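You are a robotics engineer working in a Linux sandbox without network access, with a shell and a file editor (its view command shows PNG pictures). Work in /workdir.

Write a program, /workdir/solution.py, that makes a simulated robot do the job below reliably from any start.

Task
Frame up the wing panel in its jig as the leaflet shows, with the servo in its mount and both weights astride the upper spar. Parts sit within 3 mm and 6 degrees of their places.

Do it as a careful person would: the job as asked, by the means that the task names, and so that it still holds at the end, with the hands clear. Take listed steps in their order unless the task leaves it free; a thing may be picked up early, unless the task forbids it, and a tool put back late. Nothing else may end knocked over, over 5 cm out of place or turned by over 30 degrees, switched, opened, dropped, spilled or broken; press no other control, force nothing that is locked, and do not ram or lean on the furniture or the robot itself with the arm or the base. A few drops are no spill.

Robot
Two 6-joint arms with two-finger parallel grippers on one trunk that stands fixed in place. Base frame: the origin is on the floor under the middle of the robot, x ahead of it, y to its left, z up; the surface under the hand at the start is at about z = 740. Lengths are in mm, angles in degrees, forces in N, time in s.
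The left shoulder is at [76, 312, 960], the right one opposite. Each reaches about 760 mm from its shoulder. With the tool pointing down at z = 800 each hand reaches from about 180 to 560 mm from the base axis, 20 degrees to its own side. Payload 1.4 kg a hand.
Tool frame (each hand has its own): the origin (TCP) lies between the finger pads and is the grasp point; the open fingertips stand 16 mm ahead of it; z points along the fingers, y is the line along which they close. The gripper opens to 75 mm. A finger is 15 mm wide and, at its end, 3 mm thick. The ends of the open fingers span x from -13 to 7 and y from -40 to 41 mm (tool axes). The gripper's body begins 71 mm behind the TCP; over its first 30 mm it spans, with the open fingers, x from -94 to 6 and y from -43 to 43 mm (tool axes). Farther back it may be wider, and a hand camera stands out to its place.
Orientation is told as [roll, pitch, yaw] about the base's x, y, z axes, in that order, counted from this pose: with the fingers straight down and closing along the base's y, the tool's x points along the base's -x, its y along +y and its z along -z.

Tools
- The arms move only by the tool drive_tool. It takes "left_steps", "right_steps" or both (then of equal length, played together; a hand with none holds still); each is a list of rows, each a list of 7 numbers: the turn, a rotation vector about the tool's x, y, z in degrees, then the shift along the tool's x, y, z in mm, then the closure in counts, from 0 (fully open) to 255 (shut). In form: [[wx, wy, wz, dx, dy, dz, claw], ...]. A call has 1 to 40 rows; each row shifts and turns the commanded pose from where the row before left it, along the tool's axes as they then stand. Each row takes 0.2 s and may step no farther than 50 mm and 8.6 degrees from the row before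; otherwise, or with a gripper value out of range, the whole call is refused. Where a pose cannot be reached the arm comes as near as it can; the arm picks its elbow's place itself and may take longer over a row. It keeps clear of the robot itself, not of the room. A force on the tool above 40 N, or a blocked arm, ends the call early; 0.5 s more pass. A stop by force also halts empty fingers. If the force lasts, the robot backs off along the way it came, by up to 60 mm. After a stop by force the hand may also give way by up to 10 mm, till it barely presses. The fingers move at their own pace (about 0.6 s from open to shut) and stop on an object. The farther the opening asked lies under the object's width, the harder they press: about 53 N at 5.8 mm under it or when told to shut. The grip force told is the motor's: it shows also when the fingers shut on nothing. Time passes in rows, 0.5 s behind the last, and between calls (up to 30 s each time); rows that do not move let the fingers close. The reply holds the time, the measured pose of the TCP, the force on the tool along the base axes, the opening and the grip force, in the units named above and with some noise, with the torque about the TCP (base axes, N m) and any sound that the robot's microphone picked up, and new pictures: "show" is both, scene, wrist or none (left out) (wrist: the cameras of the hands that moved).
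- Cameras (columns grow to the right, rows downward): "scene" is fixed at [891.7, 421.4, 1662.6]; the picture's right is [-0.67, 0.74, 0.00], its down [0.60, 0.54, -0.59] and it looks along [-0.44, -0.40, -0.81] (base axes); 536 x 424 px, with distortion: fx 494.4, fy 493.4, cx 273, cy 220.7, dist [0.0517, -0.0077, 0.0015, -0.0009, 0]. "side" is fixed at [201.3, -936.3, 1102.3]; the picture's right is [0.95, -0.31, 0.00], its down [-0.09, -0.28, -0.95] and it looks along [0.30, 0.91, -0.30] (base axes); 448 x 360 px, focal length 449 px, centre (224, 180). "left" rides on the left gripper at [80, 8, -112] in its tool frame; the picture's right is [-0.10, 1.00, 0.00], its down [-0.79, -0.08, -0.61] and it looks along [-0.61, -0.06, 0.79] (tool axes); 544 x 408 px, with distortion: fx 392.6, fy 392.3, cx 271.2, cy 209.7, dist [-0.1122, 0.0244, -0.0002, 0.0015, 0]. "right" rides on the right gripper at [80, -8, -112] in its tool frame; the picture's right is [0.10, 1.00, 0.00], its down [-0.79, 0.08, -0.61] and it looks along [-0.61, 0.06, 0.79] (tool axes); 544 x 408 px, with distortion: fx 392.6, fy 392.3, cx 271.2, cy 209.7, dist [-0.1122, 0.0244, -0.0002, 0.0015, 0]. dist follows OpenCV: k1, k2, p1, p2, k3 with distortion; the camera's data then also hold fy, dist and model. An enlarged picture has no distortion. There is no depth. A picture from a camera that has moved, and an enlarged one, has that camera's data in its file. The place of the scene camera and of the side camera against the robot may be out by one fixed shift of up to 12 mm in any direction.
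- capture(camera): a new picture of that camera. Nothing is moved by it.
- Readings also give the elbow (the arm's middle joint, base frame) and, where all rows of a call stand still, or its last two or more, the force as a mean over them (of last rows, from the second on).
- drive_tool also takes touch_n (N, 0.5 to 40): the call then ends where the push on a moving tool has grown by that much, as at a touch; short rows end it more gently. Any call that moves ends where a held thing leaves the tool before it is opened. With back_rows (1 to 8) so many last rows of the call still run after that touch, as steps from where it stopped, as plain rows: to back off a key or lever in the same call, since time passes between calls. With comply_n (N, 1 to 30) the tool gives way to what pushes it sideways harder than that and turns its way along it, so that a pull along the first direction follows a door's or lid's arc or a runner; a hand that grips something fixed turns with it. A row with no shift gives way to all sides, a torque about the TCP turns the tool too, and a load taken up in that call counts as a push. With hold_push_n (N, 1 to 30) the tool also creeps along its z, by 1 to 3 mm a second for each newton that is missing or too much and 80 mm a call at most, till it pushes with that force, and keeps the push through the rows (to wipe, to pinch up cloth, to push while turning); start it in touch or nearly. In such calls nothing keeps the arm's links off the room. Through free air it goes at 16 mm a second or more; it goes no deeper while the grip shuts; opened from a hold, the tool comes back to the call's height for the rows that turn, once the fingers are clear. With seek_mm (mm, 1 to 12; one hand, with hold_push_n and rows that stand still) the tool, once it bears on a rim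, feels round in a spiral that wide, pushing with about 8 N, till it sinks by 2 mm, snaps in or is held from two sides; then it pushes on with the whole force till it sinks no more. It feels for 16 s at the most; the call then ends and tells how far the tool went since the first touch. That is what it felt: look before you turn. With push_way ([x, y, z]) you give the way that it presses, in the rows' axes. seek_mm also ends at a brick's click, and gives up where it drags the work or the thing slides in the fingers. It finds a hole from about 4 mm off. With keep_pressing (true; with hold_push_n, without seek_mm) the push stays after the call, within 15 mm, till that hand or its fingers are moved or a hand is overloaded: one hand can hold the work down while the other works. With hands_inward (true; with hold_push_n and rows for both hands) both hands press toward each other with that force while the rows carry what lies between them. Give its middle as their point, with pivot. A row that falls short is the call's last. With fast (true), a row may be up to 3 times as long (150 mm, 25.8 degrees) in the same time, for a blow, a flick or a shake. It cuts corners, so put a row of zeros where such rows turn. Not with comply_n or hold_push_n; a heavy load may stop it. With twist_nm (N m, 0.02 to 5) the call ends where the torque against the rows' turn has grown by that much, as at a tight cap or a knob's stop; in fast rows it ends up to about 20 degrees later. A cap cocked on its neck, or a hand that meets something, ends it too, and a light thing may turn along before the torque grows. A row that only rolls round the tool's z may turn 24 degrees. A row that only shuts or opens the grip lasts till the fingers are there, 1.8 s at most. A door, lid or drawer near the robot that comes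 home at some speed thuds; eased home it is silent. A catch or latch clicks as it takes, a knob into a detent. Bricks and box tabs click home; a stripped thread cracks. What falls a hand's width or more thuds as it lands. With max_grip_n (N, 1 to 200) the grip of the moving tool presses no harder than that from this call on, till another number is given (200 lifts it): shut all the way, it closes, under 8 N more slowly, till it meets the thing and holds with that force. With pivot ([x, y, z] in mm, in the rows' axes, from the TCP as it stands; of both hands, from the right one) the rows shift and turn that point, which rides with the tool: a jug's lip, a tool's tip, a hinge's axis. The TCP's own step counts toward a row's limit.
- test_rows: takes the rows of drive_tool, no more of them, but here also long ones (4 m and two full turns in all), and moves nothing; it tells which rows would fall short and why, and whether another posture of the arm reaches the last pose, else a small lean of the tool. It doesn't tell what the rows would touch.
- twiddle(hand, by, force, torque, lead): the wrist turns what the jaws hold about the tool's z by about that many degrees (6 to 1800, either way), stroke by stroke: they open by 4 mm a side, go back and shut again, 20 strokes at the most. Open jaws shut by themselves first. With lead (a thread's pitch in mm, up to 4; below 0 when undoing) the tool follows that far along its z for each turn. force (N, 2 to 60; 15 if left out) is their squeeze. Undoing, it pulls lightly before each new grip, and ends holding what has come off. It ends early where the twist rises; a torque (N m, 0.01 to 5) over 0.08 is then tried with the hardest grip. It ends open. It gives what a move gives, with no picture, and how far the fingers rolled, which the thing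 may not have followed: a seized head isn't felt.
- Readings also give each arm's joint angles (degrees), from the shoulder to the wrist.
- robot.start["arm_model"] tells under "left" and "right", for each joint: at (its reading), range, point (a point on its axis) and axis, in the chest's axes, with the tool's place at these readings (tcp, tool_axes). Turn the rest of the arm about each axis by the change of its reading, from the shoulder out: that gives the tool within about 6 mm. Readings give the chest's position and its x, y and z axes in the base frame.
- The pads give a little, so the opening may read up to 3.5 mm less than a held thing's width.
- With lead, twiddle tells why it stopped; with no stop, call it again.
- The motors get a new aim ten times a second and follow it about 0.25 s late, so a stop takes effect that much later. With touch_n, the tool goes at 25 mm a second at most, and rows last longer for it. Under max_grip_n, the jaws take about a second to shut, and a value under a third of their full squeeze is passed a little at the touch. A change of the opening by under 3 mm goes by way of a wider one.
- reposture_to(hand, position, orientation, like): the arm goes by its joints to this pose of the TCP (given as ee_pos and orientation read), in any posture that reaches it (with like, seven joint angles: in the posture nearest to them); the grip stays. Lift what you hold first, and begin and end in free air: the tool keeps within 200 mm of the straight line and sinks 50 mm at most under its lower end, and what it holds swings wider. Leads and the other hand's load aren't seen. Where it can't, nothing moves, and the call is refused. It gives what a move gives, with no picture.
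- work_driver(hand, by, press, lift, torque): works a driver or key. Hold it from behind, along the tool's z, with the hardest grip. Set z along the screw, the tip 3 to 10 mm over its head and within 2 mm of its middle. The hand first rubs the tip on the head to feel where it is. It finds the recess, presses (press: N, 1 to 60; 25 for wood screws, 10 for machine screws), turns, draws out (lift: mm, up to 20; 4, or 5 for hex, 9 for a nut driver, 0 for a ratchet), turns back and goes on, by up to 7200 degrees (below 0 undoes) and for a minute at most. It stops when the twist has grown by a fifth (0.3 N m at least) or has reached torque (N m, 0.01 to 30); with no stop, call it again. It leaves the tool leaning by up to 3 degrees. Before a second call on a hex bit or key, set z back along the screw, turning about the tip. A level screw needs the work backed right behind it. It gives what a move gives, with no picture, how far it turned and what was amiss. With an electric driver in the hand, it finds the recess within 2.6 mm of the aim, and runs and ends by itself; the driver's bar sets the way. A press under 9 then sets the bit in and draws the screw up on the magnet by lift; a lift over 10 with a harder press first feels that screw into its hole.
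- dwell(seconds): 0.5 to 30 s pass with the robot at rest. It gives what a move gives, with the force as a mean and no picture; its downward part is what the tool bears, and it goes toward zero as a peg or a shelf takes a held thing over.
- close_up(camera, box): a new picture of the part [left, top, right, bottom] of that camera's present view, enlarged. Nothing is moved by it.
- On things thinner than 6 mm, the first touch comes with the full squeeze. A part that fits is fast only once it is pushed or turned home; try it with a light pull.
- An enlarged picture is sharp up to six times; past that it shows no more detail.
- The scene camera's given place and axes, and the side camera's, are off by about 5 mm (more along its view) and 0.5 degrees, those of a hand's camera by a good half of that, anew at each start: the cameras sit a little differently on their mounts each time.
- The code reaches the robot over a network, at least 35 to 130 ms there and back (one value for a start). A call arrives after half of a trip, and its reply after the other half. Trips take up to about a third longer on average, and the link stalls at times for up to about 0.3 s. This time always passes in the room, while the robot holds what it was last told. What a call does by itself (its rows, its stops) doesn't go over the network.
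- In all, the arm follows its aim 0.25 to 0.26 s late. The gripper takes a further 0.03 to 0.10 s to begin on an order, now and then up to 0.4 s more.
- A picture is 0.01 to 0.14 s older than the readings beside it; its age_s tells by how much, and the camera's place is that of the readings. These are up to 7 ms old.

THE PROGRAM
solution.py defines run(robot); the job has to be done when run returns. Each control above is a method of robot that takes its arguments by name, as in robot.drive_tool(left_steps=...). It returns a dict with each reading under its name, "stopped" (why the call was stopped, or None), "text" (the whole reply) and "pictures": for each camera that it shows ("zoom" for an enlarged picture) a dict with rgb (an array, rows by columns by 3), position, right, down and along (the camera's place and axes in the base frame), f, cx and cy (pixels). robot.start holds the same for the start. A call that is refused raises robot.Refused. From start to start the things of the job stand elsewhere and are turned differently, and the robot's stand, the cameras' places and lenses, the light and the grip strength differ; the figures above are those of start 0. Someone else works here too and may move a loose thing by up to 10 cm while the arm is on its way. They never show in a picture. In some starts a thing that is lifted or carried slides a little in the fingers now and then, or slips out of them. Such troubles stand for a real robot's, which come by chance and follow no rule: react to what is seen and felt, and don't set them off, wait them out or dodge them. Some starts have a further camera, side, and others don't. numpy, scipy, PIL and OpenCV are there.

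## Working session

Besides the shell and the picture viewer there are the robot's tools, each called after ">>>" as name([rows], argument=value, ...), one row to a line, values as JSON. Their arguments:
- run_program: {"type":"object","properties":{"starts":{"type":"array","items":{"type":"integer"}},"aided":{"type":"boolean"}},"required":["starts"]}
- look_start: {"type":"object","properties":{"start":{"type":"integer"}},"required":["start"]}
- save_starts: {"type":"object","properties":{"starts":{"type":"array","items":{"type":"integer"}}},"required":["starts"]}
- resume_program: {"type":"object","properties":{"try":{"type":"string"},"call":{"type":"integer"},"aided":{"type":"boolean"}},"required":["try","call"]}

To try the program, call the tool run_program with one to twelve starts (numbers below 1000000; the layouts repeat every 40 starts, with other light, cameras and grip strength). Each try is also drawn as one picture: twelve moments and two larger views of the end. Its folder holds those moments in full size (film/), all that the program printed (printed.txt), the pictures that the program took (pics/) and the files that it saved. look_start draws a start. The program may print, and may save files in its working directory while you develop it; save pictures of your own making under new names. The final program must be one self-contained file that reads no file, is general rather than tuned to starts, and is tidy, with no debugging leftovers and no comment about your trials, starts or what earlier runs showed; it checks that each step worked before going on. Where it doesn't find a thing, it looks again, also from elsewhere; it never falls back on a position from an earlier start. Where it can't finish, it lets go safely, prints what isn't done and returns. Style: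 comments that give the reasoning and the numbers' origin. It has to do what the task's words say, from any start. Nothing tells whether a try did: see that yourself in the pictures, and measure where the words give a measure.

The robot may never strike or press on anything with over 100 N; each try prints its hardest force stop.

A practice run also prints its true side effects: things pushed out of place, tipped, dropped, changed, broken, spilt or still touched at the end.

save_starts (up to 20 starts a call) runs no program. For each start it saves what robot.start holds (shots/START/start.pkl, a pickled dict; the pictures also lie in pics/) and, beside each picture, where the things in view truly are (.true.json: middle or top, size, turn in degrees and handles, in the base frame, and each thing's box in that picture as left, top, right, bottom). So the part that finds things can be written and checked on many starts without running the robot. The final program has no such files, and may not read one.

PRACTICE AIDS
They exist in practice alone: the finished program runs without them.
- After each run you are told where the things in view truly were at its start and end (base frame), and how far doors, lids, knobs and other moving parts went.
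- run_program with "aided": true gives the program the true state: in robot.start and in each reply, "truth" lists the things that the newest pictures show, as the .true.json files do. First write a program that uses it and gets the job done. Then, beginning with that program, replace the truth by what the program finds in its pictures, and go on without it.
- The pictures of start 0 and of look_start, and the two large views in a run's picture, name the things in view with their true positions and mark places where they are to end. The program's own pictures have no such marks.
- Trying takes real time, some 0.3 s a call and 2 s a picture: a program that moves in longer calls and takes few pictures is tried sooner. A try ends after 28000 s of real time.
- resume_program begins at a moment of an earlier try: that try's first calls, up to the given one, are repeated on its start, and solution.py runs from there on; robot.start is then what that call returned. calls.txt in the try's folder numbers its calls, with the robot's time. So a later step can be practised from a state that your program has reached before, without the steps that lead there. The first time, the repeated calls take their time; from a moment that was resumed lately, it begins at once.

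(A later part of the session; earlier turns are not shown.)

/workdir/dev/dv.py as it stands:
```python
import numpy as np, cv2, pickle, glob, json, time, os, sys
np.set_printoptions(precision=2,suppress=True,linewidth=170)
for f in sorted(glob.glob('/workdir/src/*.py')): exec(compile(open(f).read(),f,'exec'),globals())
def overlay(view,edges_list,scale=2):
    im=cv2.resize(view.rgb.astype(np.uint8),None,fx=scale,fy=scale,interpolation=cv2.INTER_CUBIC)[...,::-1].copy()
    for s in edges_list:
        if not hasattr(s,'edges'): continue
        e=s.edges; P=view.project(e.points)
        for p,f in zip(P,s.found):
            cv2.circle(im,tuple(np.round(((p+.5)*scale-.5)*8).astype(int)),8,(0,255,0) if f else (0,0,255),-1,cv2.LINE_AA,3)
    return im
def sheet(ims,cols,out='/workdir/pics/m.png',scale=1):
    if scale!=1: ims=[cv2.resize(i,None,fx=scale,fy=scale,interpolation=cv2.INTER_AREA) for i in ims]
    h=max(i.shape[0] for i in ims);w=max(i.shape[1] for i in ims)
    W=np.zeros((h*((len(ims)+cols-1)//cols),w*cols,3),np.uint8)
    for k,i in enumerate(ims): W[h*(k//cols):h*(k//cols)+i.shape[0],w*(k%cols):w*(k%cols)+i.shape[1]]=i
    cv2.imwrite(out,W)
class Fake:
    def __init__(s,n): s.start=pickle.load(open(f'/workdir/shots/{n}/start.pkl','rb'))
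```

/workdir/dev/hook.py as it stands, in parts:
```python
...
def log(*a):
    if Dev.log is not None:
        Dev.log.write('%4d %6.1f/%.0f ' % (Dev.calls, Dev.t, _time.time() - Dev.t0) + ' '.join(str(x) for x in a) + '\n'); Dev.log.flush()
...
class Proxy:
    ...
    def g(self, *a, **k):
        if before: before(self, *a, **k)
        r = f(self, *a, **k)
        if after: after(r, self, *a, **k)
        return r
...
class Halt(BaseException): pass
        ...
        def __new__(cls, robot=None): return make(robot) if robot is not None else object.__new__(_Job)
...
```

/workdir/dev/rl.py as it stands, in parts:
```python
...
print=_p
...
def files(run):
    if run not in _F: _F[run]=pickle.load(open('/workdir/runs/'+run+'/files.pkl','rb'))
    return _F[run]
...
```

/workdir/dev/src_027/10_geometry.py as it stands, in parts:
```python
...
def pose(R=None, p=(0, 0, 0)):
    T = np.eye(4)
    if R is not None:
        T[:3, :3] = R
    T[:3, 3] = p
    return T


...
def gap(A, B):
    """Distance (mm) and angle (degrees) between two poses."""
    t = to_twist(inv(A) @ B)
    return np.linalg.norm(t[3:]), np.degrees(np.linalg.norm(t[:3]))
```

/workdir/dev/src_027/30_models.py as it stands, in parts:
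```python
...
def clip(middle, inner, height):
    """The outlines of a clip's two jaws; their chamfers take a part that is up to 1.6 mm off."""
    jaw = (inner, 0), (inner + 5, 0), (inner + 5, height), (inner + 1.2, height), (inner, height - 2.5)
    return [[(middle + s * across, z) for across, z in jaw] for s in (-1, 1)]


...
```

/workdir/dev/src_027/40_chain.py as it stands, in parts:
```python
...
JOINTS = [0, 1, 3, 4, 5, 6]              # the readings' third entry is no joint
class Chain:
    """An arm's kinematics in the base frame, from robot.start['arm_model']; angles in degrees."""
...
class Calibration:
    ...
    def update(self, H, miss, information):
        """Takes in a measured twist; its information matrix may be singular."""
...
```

```bash
cd /workdir; cat src/70_planning* src/80_handling*
```

```text
# ======================================================================================
# Planning: which hand grips where, and where a part is set down in between if it must be.
# ======================================================================================

class Place:
    """A pose for a part.

    rise: how far over it the part is lined up, 3 mm clear of what guides it in.
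    tipped: the pose that the part drops into from here, if it is let go on an edge.
    snug: it is a close fit in both x and y, without a chamfer.
    """

    def __init__(self, T, rise, guided=True, tipped=None, snug=False):
        self.T, self.rise, self.guided, self.tipped, self.snug = T, rise, guided, tipped, snug

    def ways(self, kind):
        return [self] + [Place(self.T @ at(yaw=180), self.rise, self.guided, snug=self.snug)] * kind.reversible

    def holds(self, thing, aside=2., above=1.6):
        """Whether the part sits here, with a third of the allowed 3 mm and 6 degrees to spare."""
        kind, T = thing.kind, thing.where()
        for way in self.ways(kind):
            misses = apply(T, kind.corners) - apply(way.T, kind.corners)
            if (np.linalg.norm(misses.mean(0)[:2]) < aside and abs(misses[:, 2].mean()) < above
                    and abs(misses[:, 2]).max() < above + .9 and gap(T, way.T)[1] < 4):
                return True
        return False

    def has_caught(self, thing):
        """Whether a held part is so far between its guides that it will drop home, should the fingers be in the way."""
        return self.holds(thing, 3, np.clip(self.rise - 6, 1.6, 4))


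class Station:
    """What it costs each hand to take or leave a part with each grasp at one place."""

    def __init__(self, relief, kind, place):
        self.relief, self.kind, self.place, self.T = relief, kind, place, place.T
        self.rooms, self.eases = {}, {}

    def upright(self, grasp):
        """Whether the tool comes enough from above, and closes about level."""
        _, closing, pointing = self.T[2, :3] @ grasp.tool[:3, :3]
        return pointing < -np.cos(50 * DEG) and abs(closing) < np.sin(38 * DEG)

    def room(self, grasp):
        """The cost of the fingers' nearness to other things, and by how much they can open."""
        if grasp not in self.rooms:
            tool = self.T @ grasp.tool

            def clear(spare, margin, height=-.1):
                points = FINGER_POINTS + np.sign(FINGER_POINTS) * (0, (grasp.width + spare) / 2, 0)
                return self.relief.clearance(apply(tool, points), margin) > height

            self.rooms[grasp] = np.inf, 0.
            if clear(-.6, 0) and self.relief.clearance(apply(tool, BODY_POINTS), 10) > 3:
                cost = 4 * (not clear(-.6, 0, .9)) + 1.5 * (not clear(0, 1.5, .9)) + 1.5 * (not clear(0, 2.5, 2.9))
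                self.rooms[grasp] = cost, next((spare for spare in (16, 12, 8, 5) if clear(spare, 1.5)), 4)
        return self.rooms[grasp]

    def taking(self, grasp):
        cost, spare = self.room(grasp)
        return cost + (16 - spare) / 5 + 6 * (spare < 8)

    def leaving(self, grasp):
        cost, spare = self.room(grasp)
        drop = 0 if self.place.tipped is None else gap(self.T, self.place.tipped)[1]
        return cost + max(10 - spare, 0) / 2 + drop / 10

    def ease(self, arm, grasp):
        """The cost of nearness to the arm's limits, there and at the height of travel."""
        if (arm, grasp) not in self.eases:
            tool = self.T @ grasp.tool
            ease = arm.ease(tool) if arm.headroom(tool, -np.inf) >= 0 else -9
            if ease > 1:
                ease = min(ease, arm.ease(shifted(tool, UP * (SAFE_Z + 10 - min(self.T[2, 3], 20)))) + 3)
            self.eases[arm, grasp] = 12 / (ease + 1) if ease > 1 else np.inf
        return self.eases[arm, grasp]


class Move:
    """One hand takes a part with one grasp from one station to another."""

    def __init__(self, cost=np.inf, arm=None, grasp=None, start=None, end=None):
        self.cost, self.arm, self.grasp = cost, arm, grasp
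        if grasp is not None:
            self.origin, self.place = start.place, end.place
            self.opening = grasp.width + max(start.room(grasp)[1], 8)
            self.parting = grasp.width + max(end.room(grasp)[1], 5)


class Planner(Finder):
    def __init__(self, robot):
        super().__init__(robot)
        self.tried = []                    # the moves of the present step

    def doubt(self, start, arm, grasp):
        """If the part is back where a move began, that move has failed, and those like it may fail too."""
        return sum(2 + 2 * (move.arm is arm) for move in self.tried
                   if gap(move.origin.T, start.T)[0] < 8 and gap(move.grasp.tool, grasp.tool)[1] < 20)

    def direct(self, start, ends, limit=np.inf):
        """The cheapest move under a limit from a station to any of some others."""
        best = Move(limit)
        for grasp, end in product(filter(start.upright, start.kind.grasps), ends):
            if grasp.cost < best.cost and end.upright(grasp) and grasp.cost + start.taking(grasp) < best.cost:
                for arm in self.arms:
                    cost = grasp.cost + self.doubt(start, arm, grasp) + start.taking(grasp) + start.ease(arm, grasp)
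                    cost += end.leaving(grasp) if cost < best.cost else np.inf
                    cost += end.ease(arm, grasp) if cost < best.cost else np.inf
                    if cost < best.cost:
                        best = Move(cost, arm, grasp, start, end)
        return best

    def toward(self, start, ends, stops):
        """The first move toward any of the ends: direct if that is easy, else by way of a stop."""
        best = self.direct(start, ends)
        cheapest = best.cost
        for stop in stops:
            if cheapest < 12:
                break
            first = self.direct(start, [stop], cheapest - 4)
            if first.grasp is not None:
                onward = self.direct(stop, ends, cheapest - 3 - first.cost)
                if onward.grasp is not None:
                    best, cheapest = first, first.cost + onward.cost + 3
        return best

    def free(self, places, berth, thing):
        others = [other for other in self.things if other.T is not None and other is not thing]
        points = np.vstack([apply(other.T, [*other.kind.outline, other.kind.middle]) for other in others])
        return [place for place in places if np.linalg.norm((points - place.T[:3, 3])[:, :2], axis=1).min() > berth]

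    def on_mat(self, thing, rests, tips=()):
        """Places for a block on the free mat in front of the jig, on each of its rests, and tipped by some angles."""
        kind, own = thing.kind, thing.T[1, 3]
        spots = self.free([Place(at(-150, y, MAT_Z), 0) for y in range(-165, 350, 30)], 55, thing)
        spots = dict.fromkeys(min(spots, key=lambda spot: abs(spot.T[1, 3] - y))
                              for y in (-15, -105, own / 2, own) if spots)

        def standing(spot, yaw, turned):
            turned = turned @ at(*-kind.middle)
            return spot.T @ at(z=-apply(turned, kind.solid.corners)[:, 2].min(), yaw=yaw) @ turned

        places = []
        for spot, yaw, rest in product(spots, (0, 180, 90, -90, 45, -45, 135, -135), rests):
            flat, (long, wide, high) = standing(spot, yaw, rest), abs(rest[:3, :3]) @ kind.size
            places.append(Place(flat, 7, False))
            for tip, (roll, pitch, base) in product(tips, ((1, 0, wide), (0, 1, long))):
                if abs(tip) * DEG < .8 * np.arctan2(base, high):       # so that it falls back, not over
                    places.append(Place(standing(spot, yaw, at(roll=roll * tip, pitch=pitch * tip) @ rest), 7, False, flat))
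        return places

    def stopovers(self, thing):
        """Free places where a part can stand upright between two grasps."""
        kind = thing.kind
        if isinstance(kind, Block):
            return self.on_mat(thing, kind.RESTS[:1])
        if isinstance(kind, Rib):
            slots = [at(0, y, 0) for y in SLOTS[1:-1]] + [at(RACK_X, y, MAT_Z) for y in RACK_SLOTS[:4]]
            ribs = [other.T for other in self.things if isinstance(other.kind, Rib) and other.T is not None]
            return [Place(T, 11) for T in slots if all(gap(T, other)[0] > 20 for other in ribs)]
        lanes = [Place(at(LANE_X, y, LANE_Z, yaw=yaw), 6, False) for y in LANES[1:5] for yaw in (90, -90)]
        # The ribs' crowns are level behind the notch, or across it for a wide strip.
        crowns = [Place(at(SPAR_X + 11 * (kind.size[0] < 20), y, rib_height(SPAR_X), yaw=yaw), 6, False)
                  for y in (0, -38, -76, -114) for yaw in (0, 180)]
        return self.free(lanes, 15, thing) + crowns * all(t.placed for t in self.things if isinstance(t.kind, Rib))

    def plan(self, thing, place):
        """The next move toward a place; it has no grasp if there is none."""
        kind, reliefs = thing.kind, {}

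        def stations(places):
            for place in places:
                spot = tuple(place.T[:2, 3].round(-1))
                reliefs[spot] = reliefs.get(spot) or self.relief(spot, thing)
                yield Station(reliefs[spot], kind, place)

        def stops(places):
            return stations(place for place in places if not place.holds(thing, 10, 5))

        start, = stations([Place(thing.T, 11, isinstance(kind, Rib))])
        best = self.toward(start, list(stations(place.ways(kind))), stops(self.stopovers(thing)))
        if isinstance(kind, Block):
            # Else it is stood up, or at least moved to where it is easier to grip.  One move turns it by
            # 75 degrees at most, so it may be let go tipped and drop the rest of the way.
            lying = max(kind.RESTS, key=lambda rest: rest[2, :3] @ thing.T[2, :3])
            for rests in kind.RESTS[:1], kind.RESTS[1:5] if tilt(lying) > 135 else [], [lying]:
                if best.grasp is None:
                    ends = list(stops(self.on_mat(thing, rests, (17, -17, 34, -34))))
                    best = self.toward(start, ends, stops(self.on_mat(thing, [lying]) if tilt(lying) > 45 else []))
        return best


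# ======================================================================================
# Picking up and putting in.
# ======================================================================================

PRESS = 4.                               # N: gets past the joints' friction and the chamfers, and harms nothing
RUB = 2.5                                # N with which a part bears on a rim while it is slid into the gap


class Handler(Planner):
    def pick(self, thing, move):
        arm, grasp, kind, planned = self.take_turn(move.arm), move.grasp, thing.kind, thing.T
        tips = np.array([apply(FINGERTIP, (x, y * move.opening / 2, 0)) for x in (-7, 7) for y in (-1, 1)])
        rise = apply(thing.T, kind.solid.corners)[:, 2].max() + 10 - apply(thing.T @ grasp.tool, tips)[:, 2].min()
        arm.travel(shifted(thing.T @ grasp.tool, rise * UP), move.opening)
        for _ in range(5):
            if not self.locate(self.look(arm), thing, .35):      # a brown rib's shady side hardly shows
                thing.lose(thing.T)
                raise Trouble(f'the {kind.name} is not where it was')
            if gap(thing.T, planned)[0] > 15 or gap(thing.T, planned)[1] > 10:
                raise Trouble(f'the {kind.name} has moved')
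            tool = thing.T @ grasp.tool
            off = tool[:3, 3] - arm.tool()[:3, 3]
            if abs(off[2]) < 1.5 and np.linalg.norm(off) < 2.5:
                break
            arm.follow(arm.route([shifted(tool, max(-off[2] - 3, 6) * UP), tool], 2.5))
        if self.relief(thing.middle(), thing).clearance(apply(tool, tips)) < 1.6 and not isinstance(kind, Block):
            arm.follow([arm.q] * 3, free=False, forces=[-UP * RUB] * 3)      # a low part is felt for on its ground
        arm.grip()
        if not grasp.fits(arm.opening):
            arm.release(max(move.opening, arm.opening + 6))
            raise Trouble(f'the fingers did not close on the {kind.name}')
        move.origin.T = thing.T
        thing.T, thing.holder, arm.load, arm.move = inv(arm.tool()) @ thing.T, arm, thing, move
        thing.square()

    @staticmethod
    def misses(thing, place):
        """From where the part meets its guides to where it should."""
        return apply(place.T, thing.kind.guided) - apply(thing.where(), thing.kind.guided)

    def line_up(self, arm, place, height):
        """Comes down to a height over the place, and again from above until the readings say it is in line.

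        Friction then holds each joint as it will on the rest of the way down.
        """
        thing = arm.load
        for attempt in range(4):
            over = shifted(place.T @ inv(thing.T), height * UP)
            arm.follow(arm.route([shifted(over, max(arm.tool()[2, 3] - over[2, 3] - 3, 6) * UP), over], 2))
            if attempt == 0:
                self.watch_load(arm, from_side=False)
            if (abs(self.misses(thing, place)[:, :2]) * thing.kind.WEIGHTS).max() < (.9 if place.guided else 1.5):
                return

    @staticmethod
    def press_home(arm, place, path=(), forces=()):
        """Goes on from a path down to the place, presses, and eases off till the part just rests there."""
        thing = arm.load
        path = list(path) + arm.line(path[-1] if path else arm.q, place.T @ inv(thing.T), 1.8)
        first = forces[-1] if forces else 0 * UP
        forces = list(forces) + [first * (0, 0, 1)] * (len(path) - len(forces))
        presses = np.array([.4, .7, 1, 1, 1, .6, .25]) * PRESS + 9.81 * thing.kind.kg
        arm.follow(path + path[-1:] * len(presses), free=False, forces=forces + [-UP * press for press in presses])

    def nudge(self, arm, place):
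        """Slides a part that stands on a rim toward its gap, with a push that grows till friction is overcome."""
        thing = arm.load
        miss = self.misses(thing, place).mean(0)
        way = miss * (*thing.kind.WEIGHTS, 0)
        way /= max(np.linalg.norm(way), .5)
        down = -UP * (RUB + 9.81 * thing.kind.kg)
        level, path, forces = shifted(place.T, -miss[2] * UP), [arm.q], []
        for share, swing in zip(np.linspace(0, 1, 13), [0, 0, 0, 1, 0, -1, 0, 1, 0, -1, 0, 1, 0]):
            path += arm.line(path[-1], level @ at(yaw=swing * share * thing.kind.SWING) @ inv(thing.T), 20)
            forces.append(down + way * RUB * share)
        self.press_home(arm, place, path[1:], forces)

    def tilt_in(self, arm, place):
        """Enters a snug place corner first.  Its walls line the part up as it is pushed against them and righted."""
        thing, rim = arm.load, shifted(place.T, (place.rise - 3) * UP)
        corners = thing.kind.solid.corners
        half = abs(corners[corners[:, 2] == 0]).max(0)

        def entering(way, lift, aside, depth):
            """The low corner lies aside of its own and under the rim, with the far edges lifted over it."""
            vector = np.cross(UP, way * lift / np.maximum(2 * half, 1))
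            return shifted(swung(rim, rim[:3, 3] + way * half, vector), -way * aside - depth * UP)

        # Rows of lift, aside, depth, push and press.  A lift of 3.3 mm catches the walls; more would wedge the servo.
        stages = (3.3, 3, -4, 0, 0), (3.3, 3, 2, 0, RUB), (3.3, .5, 3, RUB, RUB), (0, 0, 5, RUB, RUB)
        # It leans toward the nose, where the ribs' walls are higher, and to the side that suits the arm.
        way = max(np.array([(-1., 1, 0), (-1, -1, 0)]), key=lambda way: arm.ease(entering(way, 3.3, 3, 0) @ inv(thing.T)))
        below = rim[2, 3] + 6 - thing.where()[2, 3]
        if below > 0:                      # straight out before it is tilted again
            arm.slide(shifted(arm.tool(), below * UP))
        self.line_up(arm, Place(entering(way, 3.3, 3, 0), 0, False), 4)
        path, forces = [arm.q], []
        for first, last in zip(stages, stages[1:]):
            for *stage, push, press in np.linspace(first, last, 7)[1:]:
                path += arm.line(path[-1], entering(way, *stage) @ inv(thing.T), 20)
                forces.append(way * push - UP * press)
        self.press_home(arm, place, path[1:], forces)

    def is_home(self, arm, place):
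        self.watch_load(arm)
        return place.has_caught(arm.load)

    def let_go(self, arm, opening):
        thing = arm.load
        thing.T, thing.holder = thing.where(), None
        arm.release(opening)

    def put(self, arm, place):
        """Puts the held part down; False, with the part still in the fingers, if it will not go in."""
        thing, over_fences = arm.load, FENCE_TOP + 3 - place.T[2, 3]
        arm.travel(shifted(place.T, max(place.rise + 10, over_fences + 8) * UP) @ inv(thing.T))
        self.watch_load(arm)
        if isinstance(thing.kind, Strip) and over_fences > place.rise + 3 and place.guided:
            self.line_up(arm, place, over_fences)
        for _ in range(4):
            if place.snug:
                self.tilt_in(arm, place)
            else:
                self.line_up(arm, place, place.rise)
                self.press_home(arm, place)
            if not place.guided or self.is_home(arm, place):
                break
            self.nudge(arm, place)
            if self.is_home(arm, place):
                break
        else:
            return False
        self.let_go(arm, arm.move.parting)
        return True

    def give_back(self, arm):
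        """Sets the held part down where it was picked up, by the readings alone."""
        thing, origin = arm.load, arm.move.origin.T
        arm.travel(shifted(origin, 11 * UP) @ inv(thing.T))
        self.press_home(arm, arm.move.origin)
        self.let_go(arm, arm.move.opening)
        thing.lose(origin)

    def check(self, arm, thing, place):
        """Looks at where a part has come to lie: from the side with the other hand, else from closer by."""
        if self.locate_at(self.look_on(arm, thing), thing, place) and place.holds(thing):
            return
        if not any(self.locate_at(self.look_over(thing, again), thing, place) for again in (False, True)):
            thing.lose()
```

```bash
cd /workdir; cat src/90_job*; cat dev/hook.py dev/build.py dev/x1.py dev/sm.sh dev/lg.sh dev/sub.py
```

```text
# ======================================================================================
# The job, in the leaflet's order.
# ======================================================================================

def rib_steps(kind, slots):
    """Far slots come first, so that the near ones are still free for handing a rib from one arm to the other."""
    return [(f'{kind.name} in slot {slot}', kind, Place(at(0, SLOTS[slot - 1], 0), 11)) for slot in slots]


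STEPS = [('lower spar', SPRUCE_SPAR, Place(at(SPAR_X, 0, 0), 9)),
         *rib_steps(BROWN_RIB, (1, 2)), *rib_steps(ORANGE_RIB, (6, 5)), *rib_steps(BALSA_RIB, (9, 8, 7, 4, 3)),
         # Its rounded nose finds the stops, so it is aimed a little toward them.
         ('leading edge', LEADING_EDGE, Place(at(-82, 0, 0), 16)),
         ('trailing edge', TRAILING_EDGE, Place(at(88.5, 0, 0), 11)),
         ('front carbon spar', CARBON_SPAR, Place(at(CARBON_X[0], 0, NOTCH_FLOORS[CARBON_X[0]]), 10.5)),
         ('rear carbon spar', CARBON_SPAR, Place(at(CARBON_X[1], 0, NOTCH_FLOORS[CARBON_X[1]]), 10)),
         ('upper spar', SPRUCE_SPAR, Place(at(SPAR_X, 0, NOTCH_FLOORS[SPAR_X]), 11)),
         ('servo mount', MOUNT, Place(at(RECESS_X, -19, 10), 11.5, snug=True)),
         ('servo', SERVO, Place(at(RECESS_X, -19, 5.7), 18.5, snug=True)),
         ('weight by the root', WEIGHT, Place(at(SPAR_X, 95, 18), 13)),
         ('weight by the tip', WEIGHT, Place(at(SPAR_X, -133, 18), 13))]
# The trailing edge is first laid on the ribs' tails, where it tips to their slope.
ON_TAILS = Place(at(54, 0, rib_height(41)), 6, False, at(53.5, 0, rib_height(53.5), pitch=15.5))


class Job(Handler):
    def push_out(self, thing):
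        """Pushes the trailing edge down the ribs' tails until it drops in between them and the stops.

        Its place lies too far out for an upright tool, and nothing there would guide it in from above.
        """
        start = apply(thing.T, thing.kind.corners)[:, 0].min() - 6
        for arm, y, lean in [(arm, y, lean) for lean in (-30, -40) for y in (-19, 19) for arm in self.arms[::-1]]:
            # The open fingers stand in two gaps between ribs and push with their far corners.
            first, last = (at(x, y, 10.5, pitch=lean) @ pose(TOOL_DOWN) @ at(6.5) @ inv(FINGERTIP) for x in (start, 78))
            if arm.ease(last) > 3:
                self.take_turn(arm).travel(shifted(first, 30 * UP), 73)
                self.look(arm)
                arm.slide(shifted(first, 27 * UP))
                arm.slide(first)
                self.look(arm)
                arm.slide(first)
                arm.slide(last, 1.5, free=False)
                arm.slide(shifted(last, (-10, 0, 3)), free=False)
                arm.back_off()
                thing.T = at(88.5, 0, 0)
                return arm
        raise Missing('no hand reaches the trailing edge\'s place')

    def make_room(self, thing):
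        """For a part that no hand can grip: moves a loose neighbour aside, or else has the part looked at afresh."""
        for other in self.things:
            if (isinstance(other.kind, Block) and other is not thing and other.T is not None and not other.placed
                    and np.linalg.norm(other.middle() - thing.middle()) < 70):
                for place in self.on_mat(other, other.kind.RESTS[:1])[:1]:
                    if self.plan(other, place).grasp is not None:
                        return self.advance(other, place)
        thing.lose()
        raise Trouble(f'no hand can grip the {thing.kind.name} as it seems to lie')

    def advance(self, thing, place):
        """One move of a part toward its place."""
        if thing.holder is None:
            if thing.T is None and not self.find(thing):
                raise Missing(f'the {thing.kind.name} was not found')
            if isinstance(thing.kind, Block):      # its neighbours should be known before the fingers go down
                for other in self.things:
                    if other.T is None and isinstance(other.kind, Block) and not other.sought:
                        self.find(other)
            if thing.kind is TRAILING_EDGE and np.linalg.norm((thing.T[:3, 3] - (65, 0, 10)) / (30, 3, 12)) < 1:
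                return self.check(self.push_out(thing), thing, place)
            move = self.plan(thing, ON_TAILS if thing.kind is TRAILING_EDGE else place)
            if move.grasp is None:
                return self.make_room(thing)
            self.tried.append(move)
            self.pick(thing, move)
        arm = thing.holder
        for target in arm.move.place, arm.move.origin:     # if it will not go in, it goes back for a new grasp
            if self.put(arm, target):
                arm.back_off()
                if target.tipped is not None:
                    target, thing.T = Place(target.tipped, target.rise, False), target.tipped
                return self.check(arm, thing, target)
        raise Trouble(f'the {thing.kind.name} does not sit down')

    def recover(self, keep=None):
        """Lifts the hands.  A part that is still between the fingers is set down, unless it is the one to keep."""
        for arm in self.arms:
            thing = arm.load
            if thing is not None and not arm.move.grasp.fits(arm.opening):
                print(f'the {thing.kind.name} has left the fingers')
                thing.lose(*[end.T for end in (arm.move.place, arm.move.origin) if gap(end.T, thing.where())[0] < 60])
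            try:
                if not arm.parked:
                    arm.slide(arm.raised(arm.tool()), 5)
                if arm.load not in (None, keep):
                    self.give_back(arm)
            except Trouble as trouble:
                print(trouble)

    def fitted(self, kind, place):
        return next((thing for thing in self.things if thing.kind is kind and thing.placed and place.holds(thing)), None)

    def undone(self):
        return [(name, kind, place) for name, kind, place in STEPS if not self.fitted(kind, place)]

    def is_pinned(self, thing):
        """Whether something lies on the part, and would be torn out with it."""
        return self.depth(thing, thing.T) > 5

    def install(self, kind, place):
        spare = [thing for thing in self.things if thing.kind is kind and not thing.placed]
        thing = min(spare, key=lambda t: 1e4 if t.T is None else np.linalg.norm(t.T[:3, 3] - place.T[:3, 3]))
        self.tried = []
        for _ in range(12):
            if thing.T is not None and thing.holder is None:
                thing.placed = place.holds(thing)
                if thing.placed:
                    return
                if gap(thing.T, place.T)[0] < 10 and self.is_pinned(thing):
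                    break
            keep = thing if thing.holder is None else None       # one more try with the same grasp, not two
            try:
                self.advance(thing, place)
            except Missing:
                raise
            except Trouble as trouble:
                print(trouble)
                self.recover(keep)
        raise Missing(f'the {kind.name} would not go in')

    def review(self):
        """Looks once more at every part that is in, since later work or someone else may have shifted it."""
        for _, kind, place in STEPS:
            thing = self.fitted(kind, place)
            if thing is not None and not self.is_pinned(thing):
                arm = self.right if place.T[1, 3] > 0 else self.left
                self.other(arm).park()
                self.check(arm, thing, place)
                thing.placed = thing.T is not None and place.holds(thing)

    def build(self):
        self.find_jig()
        self.take_stock()
        for _ in range(3):
            for _, kind, place in self.undone():
                self.install(kind, place)
            self.review()
            if not self.undone():
                return

    def withdraw(self):
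        """Sets down what is held and takes the hands clear."""
        for _ in range(3):
            try:
                for arm in self.arms:
                    if arm.load is not None:
                        self.recover()
                    arm.park()
            except Trouble as trouble:
                print(trouble)


def run(robot):
    job = Job(robot)
    try:
        job.build()
    except (Trouble, robot.Refused) as trouble:
        print(trouble)
    finally:
        job.withdraw()
    undone = [name for name, _, _ in job.undone()]
    print('Not done: ' + ', '.join(undone) if undone else 'The panel is framed up.')

# ---------------- development hook (not in the final program) ----------------
import pickle, base64, os, traceback, zlib, time as _time, builtins
np.set_printoptions(precision=1, suppress=True, linewidth=200)
KINDS = {k.name: k for k in KIT}
class Dev:
    calls = 0; t = 0.; truth = {}; log = None; job = None; last = None; pics = 0; replies = []
def log(*a):
    if Dev.log is not None:
        Dev.log.write('%4d %6.1f/%.0f ' % (Dev.calls, Dev.t, _time.time() - Dev.t0) + ' '.join(str(x) for x in a) + '\n'); Dev.log.flush()
def print(*a):
    log('PRINT', *a); builtins.print('[%d]' % Dev.calls, *a)
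def fmt(T):
    if T is None: return 'None'
    return '(%.1f %.1f %.1f|%.1f %.1f %.1f)' % (*T[:3, 3], *Rotation.from_matrix(T[:3, :3]).as_euler('xyz', degrees=True))
def ftool(T): return fmt(T @ pose(TOOL_DOWN))
class Proxy:
    def __init__(s, r): s._r = r; s.start = r.start; s.Refused = r.Refused
    def __getattr__(s, name):
        f = getattr(s._r, name)
        def call(**k):
            Dev.calls += 1
            r = f(**k); Dev.t = r.get('t', Dev.t); Dev.last = r
            if 'truth' in r and r.get('pictures'): Dev.truth = r['truth']
            if r.get('pictures'): Dev.pics += 1
            Dev.replies.append((Dev.calls, name, k, {a: b for a, b in r.items() if a not in ('pictures',)}))
            if r.get('stopped'): log('STOPPED', r['stopped'])
            extra = [l for l in r.get('text', '').split('\n') if any(w in l.lower() for w in ('sound', 'heard', 'thud', 'click', 'slid', 'short'))]
            if extra: log('TEXT', extra)
            return r
        return call
def dump(job):
    d = dict(cal=dict(job.calibration.__dict__), calls=Dev.calls, job={k: v for k, v in job.__dict__.items() if k not in ('calibration', 'arms', 'left', 'right', 'things', 'robot', 'find_jig', 'take_stock', 'tried', 'leads')})
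    idx = lambda t: None if t is None else [i for i, o in enumerate(job.things) if o is t][0]
    d['arms'] = [dict({k: v for k, v in a.__dict__.items() if k not in ('robot', 'calibration', 'chain', 'load', 'lens', 'cell', 'move')}, move=a.move and (a.move.grasp.tool, a.move.grasp.width), chain=dict(a.chain.__dict__), load=idx(a.load),
                      lens=dict(a.lens, rgb=a.lens['rgb'].shape)) for a in job.arms]
    d['things'] = [dict({k: v for k, v in t.__dict__.items() if isinstance(v, (np.ndarray, int, float, bool, np.bool_, type(None), str, list))}, kind=t.kind.name, holder=t.holder and t.holder.side) for t in job.things]
    return pickle.dumps(d)
def restore(blob, robot):
    d = pickle.loads(blob); job = object.__new__(_Job); job.__dict__.update(d['job']); job.robot = robot; job.tried = []; job.leads = []
    job.calibration = Calibration.__new__(Calibration); job.calibration.__dict__.update(d['cal'])
    job.arms = []
    for a in d['arms']:
        arm = Arm.__new__(Arm); arm.__dict__.update(a); arm.robot, arm.calibration = robot, job.calibration
        arm.chain = Chain.__new__(Chain); arm.chain.__dict__.update(a['chain']); arm.lens = dict(a['lens'], rgb=np.zeros(a['lens']['rgb'], np.uint8)); job.arms.append(arm)
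        if arm.__dict__.get('move'): arm.move = Move(); arm.move.grasp = Grasp(*a['move'], 0)
    job.left, job.right = job.arms; job.things = []
    for t in d['things']:
        th = Thing(KINDS[t['kind']]); th.__dict__.update(t); th.kind = KINDS[t['kind']]; th.holder = t['holder'] and getattr(job, t['holder']); job.things.append(th)
    for arm in job.arms: arm.load = None if arm.load is None else job.things[arm.load]
    Dev.calls = d['calls']
    return job
def save_overlay(view, sightings, tag):
    if Dev.log is None: return
    im = cv2.resize(view.rgb.astype(np.uint8), None, fx=1.5, fy=1.5, interpolation=cv2.INTER_CUBIC)[..., ::-1].copy()
    for s in sightings:
        if hasattr(s, 'edges'):
            for p, f in zip(view.project(s.edges.points), s.found):
                cv2.circle(im, tuple(np.round(((p + .5) * 1.5 - .5) * 8).astype(int)), 7, (0, 255, 0) if f else (0, 0, 255), -1, cv2.LINE_AA, 3)
    cv2.putText(im, '%d %s' % (Dev.calls, tag), (5, 22), 0, .7, (0, 255, 255), 2)
    Dev.files['%04d_%s.jpg' % (Dev.calls, tag.replace(' ', '_'))] = cv2.imencode('.jpg', im, [1, 85])[1].tobytes()
def truth_of(thing):
    """True middle minus estimated middle, in the jig frame."""
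    things = Dev.truth.get('things', []) if isinstance(Dev.truth, dict) else Dev.truth
    if not things or thing.T is None or Dev.true_jig is None: return ''
    word = thing.kind.name.split()[0]
    c = [t for t in things if word in t['name'] and 'centre' in t]
    if not c: return ''
    m = thing.middle(); t = min(c, key=lambda t: np.linalg.norm(np.array(t['centre']) - Dev.true_jig - m))
    return 'TRUE %s yaw %s tilt %s off %s' % (np.array(t['centre']) - Dev.true_jig, t['yaw'], t['tilt'], np.array(t['centre']) - Dev.true_jig - m)
def wrap(cls, name, after, before=None):
    f = getattr(cls, name)
    def g(self, *a, **k):
        if before: before(self, *a, **k)
        r = f(self, *a, **k)
        if after: after(r, self, *a, **k)
        return r
    setattr(cls, name, g)
_likelier, _track = likelier, track
def likelier(a, b):
    Dev.sighting = _likelier(a, b); Dev.alt = '[%.0f|%.0f]' % (a.merit(), b.merit()); return Dev.sighting
Dev.tracks = []
def track(*a, **k):
    s = Dev.sighting = _track(*a, **k); Dev.alt = ''; Dev.tracks = Dev.tracks[-200:] + [s]; return s
def _shot(r, self, arm, *a, **k):
    Dev.tracks = []; Dev.before = self.T.copy()
    if Dev.job is not None and Dev.log is not None:
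        p = Dev.last['pictures']['zoom']
        Dev.files['%04d.snap' % Dev.calls] = pickle.dumps(dict(job=dump(Dev.job), side=arm.side, truth=Dev.truth, picture=dict(p, rgb=cv2.imencode('.png', p['rgb'])[1].tobytes())))
wrap(Shot, '__init__', _shot)
def _jig(r, self, shot):
    s = max(Dev.tracks, key=Sighting.merit) if Dev.tracks else Sighting(None, None)
    d = to_twist(inv(Dev.before) @ shot.T); tip = apply(inv(shot.arm.camera_mount()), (0, 0, 16))
    log('  look', shot.arm.side[0], 'jig', r, '%.2f %d' % (s.share, s.count), 'tipshift', apply(shot.T, tip) - apply(Dev.before, tip), 'tool', ftool(shot.arm.tool()))
    Dev.jig_sighting = s
    if not r: save_overlay(shot.view, [s], 'nojig')
wrap(Cell, 'learn_from_jig', _jig)
wrap(Cell, 'learn_from_fingers', lambda r, self, arm: log('  fingers', arm.side, r, '%.2f %d' % (Dev.tracks[-1].share, Dev.tracks[-1].count), self.calibration.part(arm.side, Calibration.MOUNT) / [DEG, DEG, DEG, 1, 1, 1]))
def _loc(r, self, shot, thing, *a, **k):
    s = Dev.sighting; log('  locate', shot.arm.side[0], thing.kind.name, r, '%.2f %d' % (s.share, s.count), Dev.alt, fmt(thing.T), truth_of(thing)); save_overlay(shot.view, [s, Dev.jig_sighting], 'loc')
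wrap(Cell, 'locate', _loc); wrap(Cell, 'locate_at', _loc)
def _load(r, self, shot, th, *a):
    s = Dev.sighting; t = to_twist(inv(FINGERTIP) @ th.T @ inv(Dev.held) @ FINGERTIP) / [DEG, DEG, DEG, 1, 1, 1]
    log('  load', 'own' if shot.arm is th.holder else 'side', r, '%.2f %d' % (s.share, s.count), Dev.alt, fmt(th.where()), 'slid', t[[0, 2, 4]] if shot.arm is th.holder else t[[1, 3, 5]], truth_of(th)); save_overlay(shot.view, [s, Dev.jig_sighting], 'load')
wrap(Cell, 'sight_load', _load, lambda self, shot, th, *a: setattr(Dev, 'held', th.T))
def _ident(r, self, looks, thing, poses):
    shot = looks[-1][0]; mine = [s for s in Dev.tracks if hasattr(s, 'edges') and s.edges.view is shot.view and (r[0] is None or not thing.kind.differ(s.T, r[0], 15, 20))]
    s = max(mine or [Sighting(None, None)], key=Sighting.merit)
    log('  identify', thing.kind.name, 'margin', r[1], len(looks), len(poses), '%.2f %d' % (s.share, s.count), fmt(r[0]), truth_of(Thing(thing.kind, r[0]))); save_overlay(shot.view, [s], 'ident'); Dev.sighting = s
wrap(Finder, 'identify', _ident, lambda *a, **k: setattr(Dev, 'tracks', []))
wrap(Finder, 'survey', lambda r, self, *a, **k: log('  leads', [(l.hue, l.middle[:2].round().tolist(), round(l.area), round(np.ptp(l.points @ l.axis))) for l in self.leads]))
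def _play(r, self, aims, claw=None, **k):
    log('  play', self.side[0], len(aims), 'tool', ftool(self.tool()), 'w %.1f' % self.opening, 'F', np.array(Dev.last[self.side + '_ft_force']), ('held ' + fmt(self.load.where())) if self.load else '', 'lead', np.round(self.aimed - self.q, 2).tolist(), np.round(self.leads, 2).tolist())
wrap(Arm, 'play', _play)
def _plan(m, self, thing, place):
    if m.grasp is None: return log(' PLAN none', thing.kind.name, fmt(thing.T))
    t = m.grasp.tool @ FINGERTIP
    log(' PLAN', thing.kind.name, m.arm.side, 'tip', t[:3, 3], 'from', ftool(thing.T @ m.grasp.tool), 'to', ftool(m.place.T @ m.grasp.tool), 'cost %.1f' % m.cost, 'final', any(gap(m.place.T, w.T)[0] < .1 for w in place.ways(thing.kind)), 'open', m.opening, m.parting)
wrap(Planner, 'plan', _plan)
for _n in 'pick put line_up nudge is_home let_go check push_out recover find make_room review give_back withdraw'.split():
    if hasattr(Job, _n): wrap(Job, _n, (lambda n: lambda r, *a, **k: isinstance(r, (bool, np.bool_)) and log(' ', n, '->', r))(_n), (lambda n: lambda *a, **k: log(' ' + n.upper()))(_n))
def _stock(r, self):
    for t in self.things: log('  stock', t.kind.name, fmt(t.T), truth_of(t))
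wrap(Finder, 'take_stock', _stock)
class Halt(BaseException): pass
def _before_install(self, *a, **k):
    n = sum(t.placed for t in self.things)
    Dev.files['step%02d.state' % n] = dump(self)
    log('STEP', n, STEPS[n][0] if n < len(STEPS) else '', 'pics', Dev.pics)
    if n >= STOP_AT: raise Halt
wrap(Job, 'install', None, _before_install)
_run, _Job = run, Job
def run(robot):
    global Job
    Dev.log = open('log.txt', 'w'); Dev.files = {}; Dev.true_jig = None; Dev.replies = []; Dev.calls = Dev.pics = 0; Dev.job = None
    robot = Proxy(robot); t0 = Dev.t0 = _time.time()
    Dev.truth = robot.start.get('truth', [])
    things = Dev.truth.get('things', []) if isinstance(Dev.truth, dict) else Dev.truth
    if RESUME:
        blob, Dev.true_jig = pickle.loads(zlib.decompress(base64.b64decode(RESUME)))
    else:
        ribs = [t['centre'] for t in things if 'rib' in t['name']]
        if len(ribs) == 9: Dev.true_jig = np.array([ribs[0][0] - 35, min(r[1] for r in ribs) - 201, 766])
    Dev.files['true_jig'] = Dev.true_jig
    def make(robot):
        Dev.job = restore(blob, robot) if RESUME else _Job(robot)
        if RESUME:
            Dev.job.find_jig = Dev.job.take_stock = lambda: None
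        return Dev.job
    class JobMaker:
        def __new__(cls, robot=None): return make(robot) if robot is not None else object.__new__(_Job)
    Job = JobMaker
    try:
        _run(robot)
    except Halt:
        print('halted')
    except Exception:
        log(traceback.format_exc()); print('CRASH', traceback.format_exc()[-200:])
    finally:
        Job = _Job
        builtins.print('calls %d pics %d t %.0f real %.0f' % (Dev.calls, Dev.pics, Dev.t, _time.time() - t0))
        Dev.files['replies'] = Dev.replies
        pickle.dump(Dev.files, open('files.pkl', 'wb'))
"""build.py [final] | [stop=K] [resume=runs/NNN_startS:K]"""
import sys, glob, pickle, base64, zlib
o=dict(a.split('=') if '=' in a else (a,1) for a in sys.argv[1:])
src=''.join(open(f).read() for f in sorted(glob.glob('/workdir/src/*.py')))
if 'final' not in o:
    res=''
    if 'resume' in o:
        d,k=o['resume'].split(':'); F=pickle.load(open(d+'/files.pkl','rb')); blob=F['step%02d.state'%int(k)]
        res=base64.b64encode(zlib.compress(pickle.dumps((blob,F['true_jig'])))).decode(); print('resume at call',pickle.loads(blob)['calls'])
    src+='\nSTOP_AT=%d\nRESUME=%r\n'%(int(o.get('stop',99)),res)+open('/workdir/dev/hook.py').read()
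    if 'extra' in o: src+=open(o['extra']).read()
open('/workdir/solution.py','w').write(src); compile(src,'s','exec')

_install = Job.install
def x_install(self, kind, place):
    thing = [t for t in self.things if t.kind is kind and not t.placed][0]
    move = self.plan(thing, place); self.pick(thing, move); arm = move.arm
    arm.travel(shifted(place.T, 37 * UP) @ inv(thing.T)); self.watch_load(arm)
    self.line_up(arm, place, place.rise); self.press_home(arm, place); self.watch_load(arm)
    Shot(arm, 4., (0, .08))
    other = self.other(arm)
    self.look(other, 6, (-28, 152, 15))
    other.travel(at(-190, 100, 60, 0, -50, 10) @ pose(TOOL_DOWN), 75) if False else None
    for f in 6, 10:
        arm.follow([arm.q] * 5, free=False, forces=[-UP * f] * 5); self.watch_load(arm)
    self.let_go(arm, move.parting); self.look(arm); arm.back_off(); self.check(arm, thing, place)
    raise Halt
Job.install = x_install
#!/bin/bash
# sm.sh RUNNO : one line per start
for d in /workdir/runs/$1*; do echo -n "== ${d##*/}: "; awk '$0 ~ /STEP|is_home -> False|PRINT|TEXT|put -> False|FIND/' $d/log.txt | sed -E 's/^ *([0-9]+) +[0-9.\/]+ +/\1 /; s/ pics.*//; s/is_home -> False/NH/; s/STEP ([0-9]+).*/S\1/; s/PRINT //; s/stopped short: stopped in row [0-9]+ \([a-z ]*\)//; s/; the commanded.*//; s/\(the readings.*//; s/Not done.*/NOT DONE/' | cut -c1-90 | tr '\n' ';' | sed -E 's/[0-9]+ S([0-9]+);/&/g'; echo; done
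#!/bin/bash
# lg.sh RUN FROM TO [grep pattern]
awk -v a=$2 -v b=$3 '$1>=a && $1<=b' /workdir/runs/$1/log.txt | grep -E "${4:-.}" | sed -E 's/^ *([0-9]+) +[0-9.\/]+ +/\1 /; s/ lead .*//; s/-0\.0/0/g; s/ +/ /g; s/\[ /[/g; s/ yaw / y/; s/ tilt / t/; s/tool \([^)]*\) (w [0-9.]+) (F \[[^]]*\]) held/\1 \2 held/; s/(look . jig [A-Za-z]+ [0-9.]+ [0-9]+ tipshift \[[^]]*\]).*/\1/; s/True/T/; s/ jig T//; s/tipshift //' | cut -c1-190
def sub(p,old,new):
    s=open('/workdir/src/'+p).read(); assert s.count(old)==1,(p,old,s.count(old)); open('/workdir/src/'+p,'w').write(s.replace(old,new))
def between(p,a,b,new):
    s=open('/workdir/src/'+p).read(); i=s.index(a); j=s.index(b,i) if b else len(s); open('/workdir/src/'+p,'w').write(s[:i]+new+s[j:])
```

```bash
cd /workdir; cat dev/rl.py; cat > dev/miss.py <<'E'
import sys, glob, re, pickle, numpy as np
exec(open('/workdir/dev/rl.py').read())
import ast
allm=[]
for d in sorted(glob.glob('/workdir/runs/'+sys.argv[1]+'*')):
    F=pickle.load(open(d+'/files.pkl','rb')); R={c:(n,k,r) for c,n,k,r in F['replies']}
    D=pickle.loads(F['step00.state']); ch={}
    for a in D['arms']:
        c=Chain.__new__(Chain); c.__dict__.update(a['chain']); ch[a['side'][0]]=c
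    out=[]; last=''
    for l in open(d+'/log.txt'):
        m=re.match(r' *(\d+) +\S+ +([A-Z_]+)\s*$',l)
        if m: last=m.group(2)
        m=re.match(r' *(\d+) +\S+ +play (.) (\d+) tool \((\S+) (\S+) (\S+)\|.* lead (\[[^]]*\]) (\[\[.*\]\])',l)
        if not m: continue
        c=int(m.group(1)); s=m.group(2); lead=np.array(ast.literal_eval(m.group(7))); leads=np.array(ast.literal_eval(m.group(8)))
        q=np.array(R[c][2][{'l':'left','r':'right'}[s]+'_joint angles'])[JOINTS]
        ex=lead-np.clip(lead,*leads); g=gap(ch[s].pose(q),ch[s].pose(q+ex))
        allm.append((g[0],g[1],float(m.group(6)),'held' in l))
        if g[0]>3.: out.append('%d%s%s:%s z%.0f %.1f'%(c,s,'H' if 'held' in l else '',last[:4],float(m.group(6)),g[0]))
    print(d[-7:],'; '.join(o for o in out if 'H' not in o.split(':')[0])[:700])
a=np.array(allm); print(np.percentile(a[a[:,3]==0,0],[50,90,99,99.9]), np.percentile(a[a[:,3]==1,0],[50,90,99,99.9]))
E
python3 dev/miss.py 027
```

```text
exec(open('/workdir/dev/dv.py').read())
STOP_AT=99;RESUME=''
_p=print
exec(compile(open('/workdir/dev/hook.py').read(),'hook','exec'),globals())
print=_p
np.set_printoptions(precision=2,suppress=True,linewidth=190)
_F={}
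def files(run):
    if run not in _F: _F[run]=pickle.load(open('/workdir/runs/'+run+'/files.pkl','rb'))
    return _F[run]
def snap(run,c):
    d=pickle.loads(files(run)['%04d.snap'%c]); job=restore(d['job'],None); p=d['picture']; p['rgb']=cv2.imdecode(np.frombuffer(p['rgb'],np.uint8),1)
    shot=Shot.__new__(Shot); shot.arm=getattr(job,d['side']); shot.view=View(p); shot.refresh(); Dev.before=shot.T; Dev.truth=d['truth']; Dev.true_jig=files(run)['true_jig']; Dev.tracks=[]
    return job,shot
def moves(run,side,state='step00.state'):
    """(call, rows of joint aims, q before, q after)"""
    F=files(run); k=sorted(k for k in F if k.endswith('.state'))[0]; job=restore(F[k],None); arm=getattr(job,side); first=Dev.calls; T=arm.aim; q=arm.q; a=arm.aimed; out=[]
    for c,name,k,r in F['replies']:
        if c>first and name=='drive_tool' and side+'_steps' in k:
            aims=[a]
            for row in k[side+'_steps']:
                T=T@from_twist(np.r_[np.array(row[:3])*DEG,row[3:6]]); a=arm.chain.solve(T,a)[0]; aims.append(a)
            read=at(*r[side+'_ee_pos'],*r[side+'_orientation'])@pose(TOOL_DOWN); q1=arm.chain.solve(read,np.array(r[side+'_joint angles'])[JOINTS])[0]
            out.append((c,np.array(aims),q,q1)); q=q1
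    return out
start80 168l:LET_ z55 7.1; 318r:LET_ z55 3.7; 367l:PICK z33 25.1; 369l:PICK z34 28.9; 371l:PICK z34 28.1; 374l:RECO z73 9.6; 377l:PICK z24 19.6; 379l:PICK z26 21.5; 381l:PICK z26 21.6; 383l:PICK z26 21.7; 385l:PICK z26 20.5; 386l:PICK z43 9.1; 387l:PICK z60 9.8; 388l:RECO z107 21.4; 389l:PICK z62 19.8; 391l:PICK z24 17.2; 394l:RECO z74 8.3; 395l:PICK z27 3.8; 397l:PICK z22 17.2; 399l:PICK z21 14.8; 401l:PICK z21 15.6; 404l:RECO z75 7.8; 411l:PICK z-0 3.5; 413l:PICK z-0 3.6; 415l:PICK z-0 3.8; 416l:PICK z-0 8.3; 429l:FIND z171 3.5; 477r:LET_ z60 3.1; 493r:LET_ z71 3.8; 499l:PICK z18 14.2; 501l:PICK z17 13.7; 503l:PICK z18 15.6; 505l:RECO z102 10.9; 507l:PICK z64 15.9; 509l:PICK z21 16.1; 511l:PICK z1
start81 45r:LET_ z49 3.4; 177r:PICK z55 3.7; 294r:PICK z-6 3.5; 296r:PICK z-6 3.6; 402r:PICK z35 3.5; 498l:LET_ z57 3.4; 503r:PICK z42 3.4; 559r:PICK z13 7.0; 561r:PICK z19 13.2; 563r:PICK z10 5.5; 565r:PICK z17 11.5; 567r:PICK z9 4.4
start82 129l:LET_ z57 4.0; 177r:PICK z58 3.8; 222r:PICK z55 3.3; 256l:LET_ z58 3.3; 314r:LET_ z55 4.1
start90 
start91 59l:LET_ z36 4.1; 97l:LET_ z29 4.6; 124r:PICK z46 4.6; 126r:PICK z22 3.2; 200l:LET_ z57 3.2; 238l:LET_ z54 3.6; 344r:LET_ z50 3.9
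start92 77l:LET_ z56 3.1; 241l:LET_ z24 3.3; 307r:FIND z161 3.1; 325l:FIND z147 3.0; 372r:FIND z97 3.1; 473l:FIND z162 3.8; 480l:FIND z94 4.4; 482l:FIND z132 3.2; 518r:FIND z138 3.7; 522r:FIND z156 3.7; 527r:FIND z161 3.5; 538r:FIND z97 3.0; 584r:FIND z150 3.9; 642l:FIND z148 6.8; 645l:FIND z158 7.4; 649l:PICK z26 3.5; 662l:FIND z127 3.4; 674l:PICK z28 3.1; 706l:RECO z75 3.0
start93 170l:LET_ z27 3.3; 171l:LET_ z56 3.2; 247r:PICK z46 3.2; 333r:PICK z33 3.3; 379r:PICK z30 24.8; 381r:PICK z32 26.7; 383r:PICK z33 27.3; 386r:RECO z73 9.1; 387r:PICK z165 3.4; 432r:LET_ z53 7.6; 450r:LET_ z67 4.6; 489l:LET_ z67 4.6
start94 139r:PICK z57 3.8; 158r:LET_ z36 3.1; 159r:LET_ z66 3.2; 186r:PICK z25 3.2; 216l:PICK z41 3.3; 326r:PUSH z23 4.5; 331r:PICK z10 3.7; 392r:FIND z82 3.8; 409r:PICK z7 3.1; 411r:PICK z9 3.8; 429r:PICK z20 4.1; 439r:LET_ z42 3.6; 459l:LET_ z76 3.4
start95 92r:PICK z13 9.2; 130l:PICK z42 3.3; 169r:PICK z36 3.3; 175r:PICK z36 3.1; 177r:PICK z35 3.4; 249l:LET_ z53 3.4; 339r:PICK z31 3.3; 419r:LET_ z30 3.5
start96 114r:FIND z163 3.2; 142r:FIND z85 3.0; 144r:FIND z80 4.2; 173l:FIND z80 4.9; 218r:FIND z69 3.2; 269l:FIND z69 4.0; 293l:FIND z69 4.5; 317l:FIND z76 4.7; 359r:FIND z68 5.3; 373l:FIND z67 3.3; 406l:FIND z71 4.0; 455l:FIND z74 4.0; 467l:FIND z86 4.2; 556r:FIND z79 4.7; 587r:FIND z80 3.3; 625l:FIND z72 4.6; 634l:FIND z75 4.5; 690r:FIND z68 3.5; 712r:FIND z70 4.9; 717l:FIND z79 4.3; 767l:FIND z76 3.2; 783r:RECO z74 3.4; 796r:FIND z72 3.2; 846l:FIND z71 3.9; 848l:FIND z64 3.5; 904r:FIND z72 4.3; 907r:FIND z76 3.4; 932r:FIND z171 3.1; 1045r:FIND z67 3.6; 1057r:FIND z170 3.4; 1059l:FIND z78 3.3; 1132r:FIND z70 3.1; 1181l:FIND z84 3.3; 1327r:FIND z90 6.3; 1341r:FIND z70 6.2; 1494l:FIND z76 6.3; 1529r
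start97 116l:LET_ z56 3.8; 142r:PICK z57 3.5; 274l:LET_ z54 3.3
start98 93l:LET_ z54 3.2; 153l:LET_ z52 3.9; 696r:FIND z81 3.6
[ 0.86  2.52 15.16 26.3 ] [ 1.67  7.26 13.08 14.93]
```

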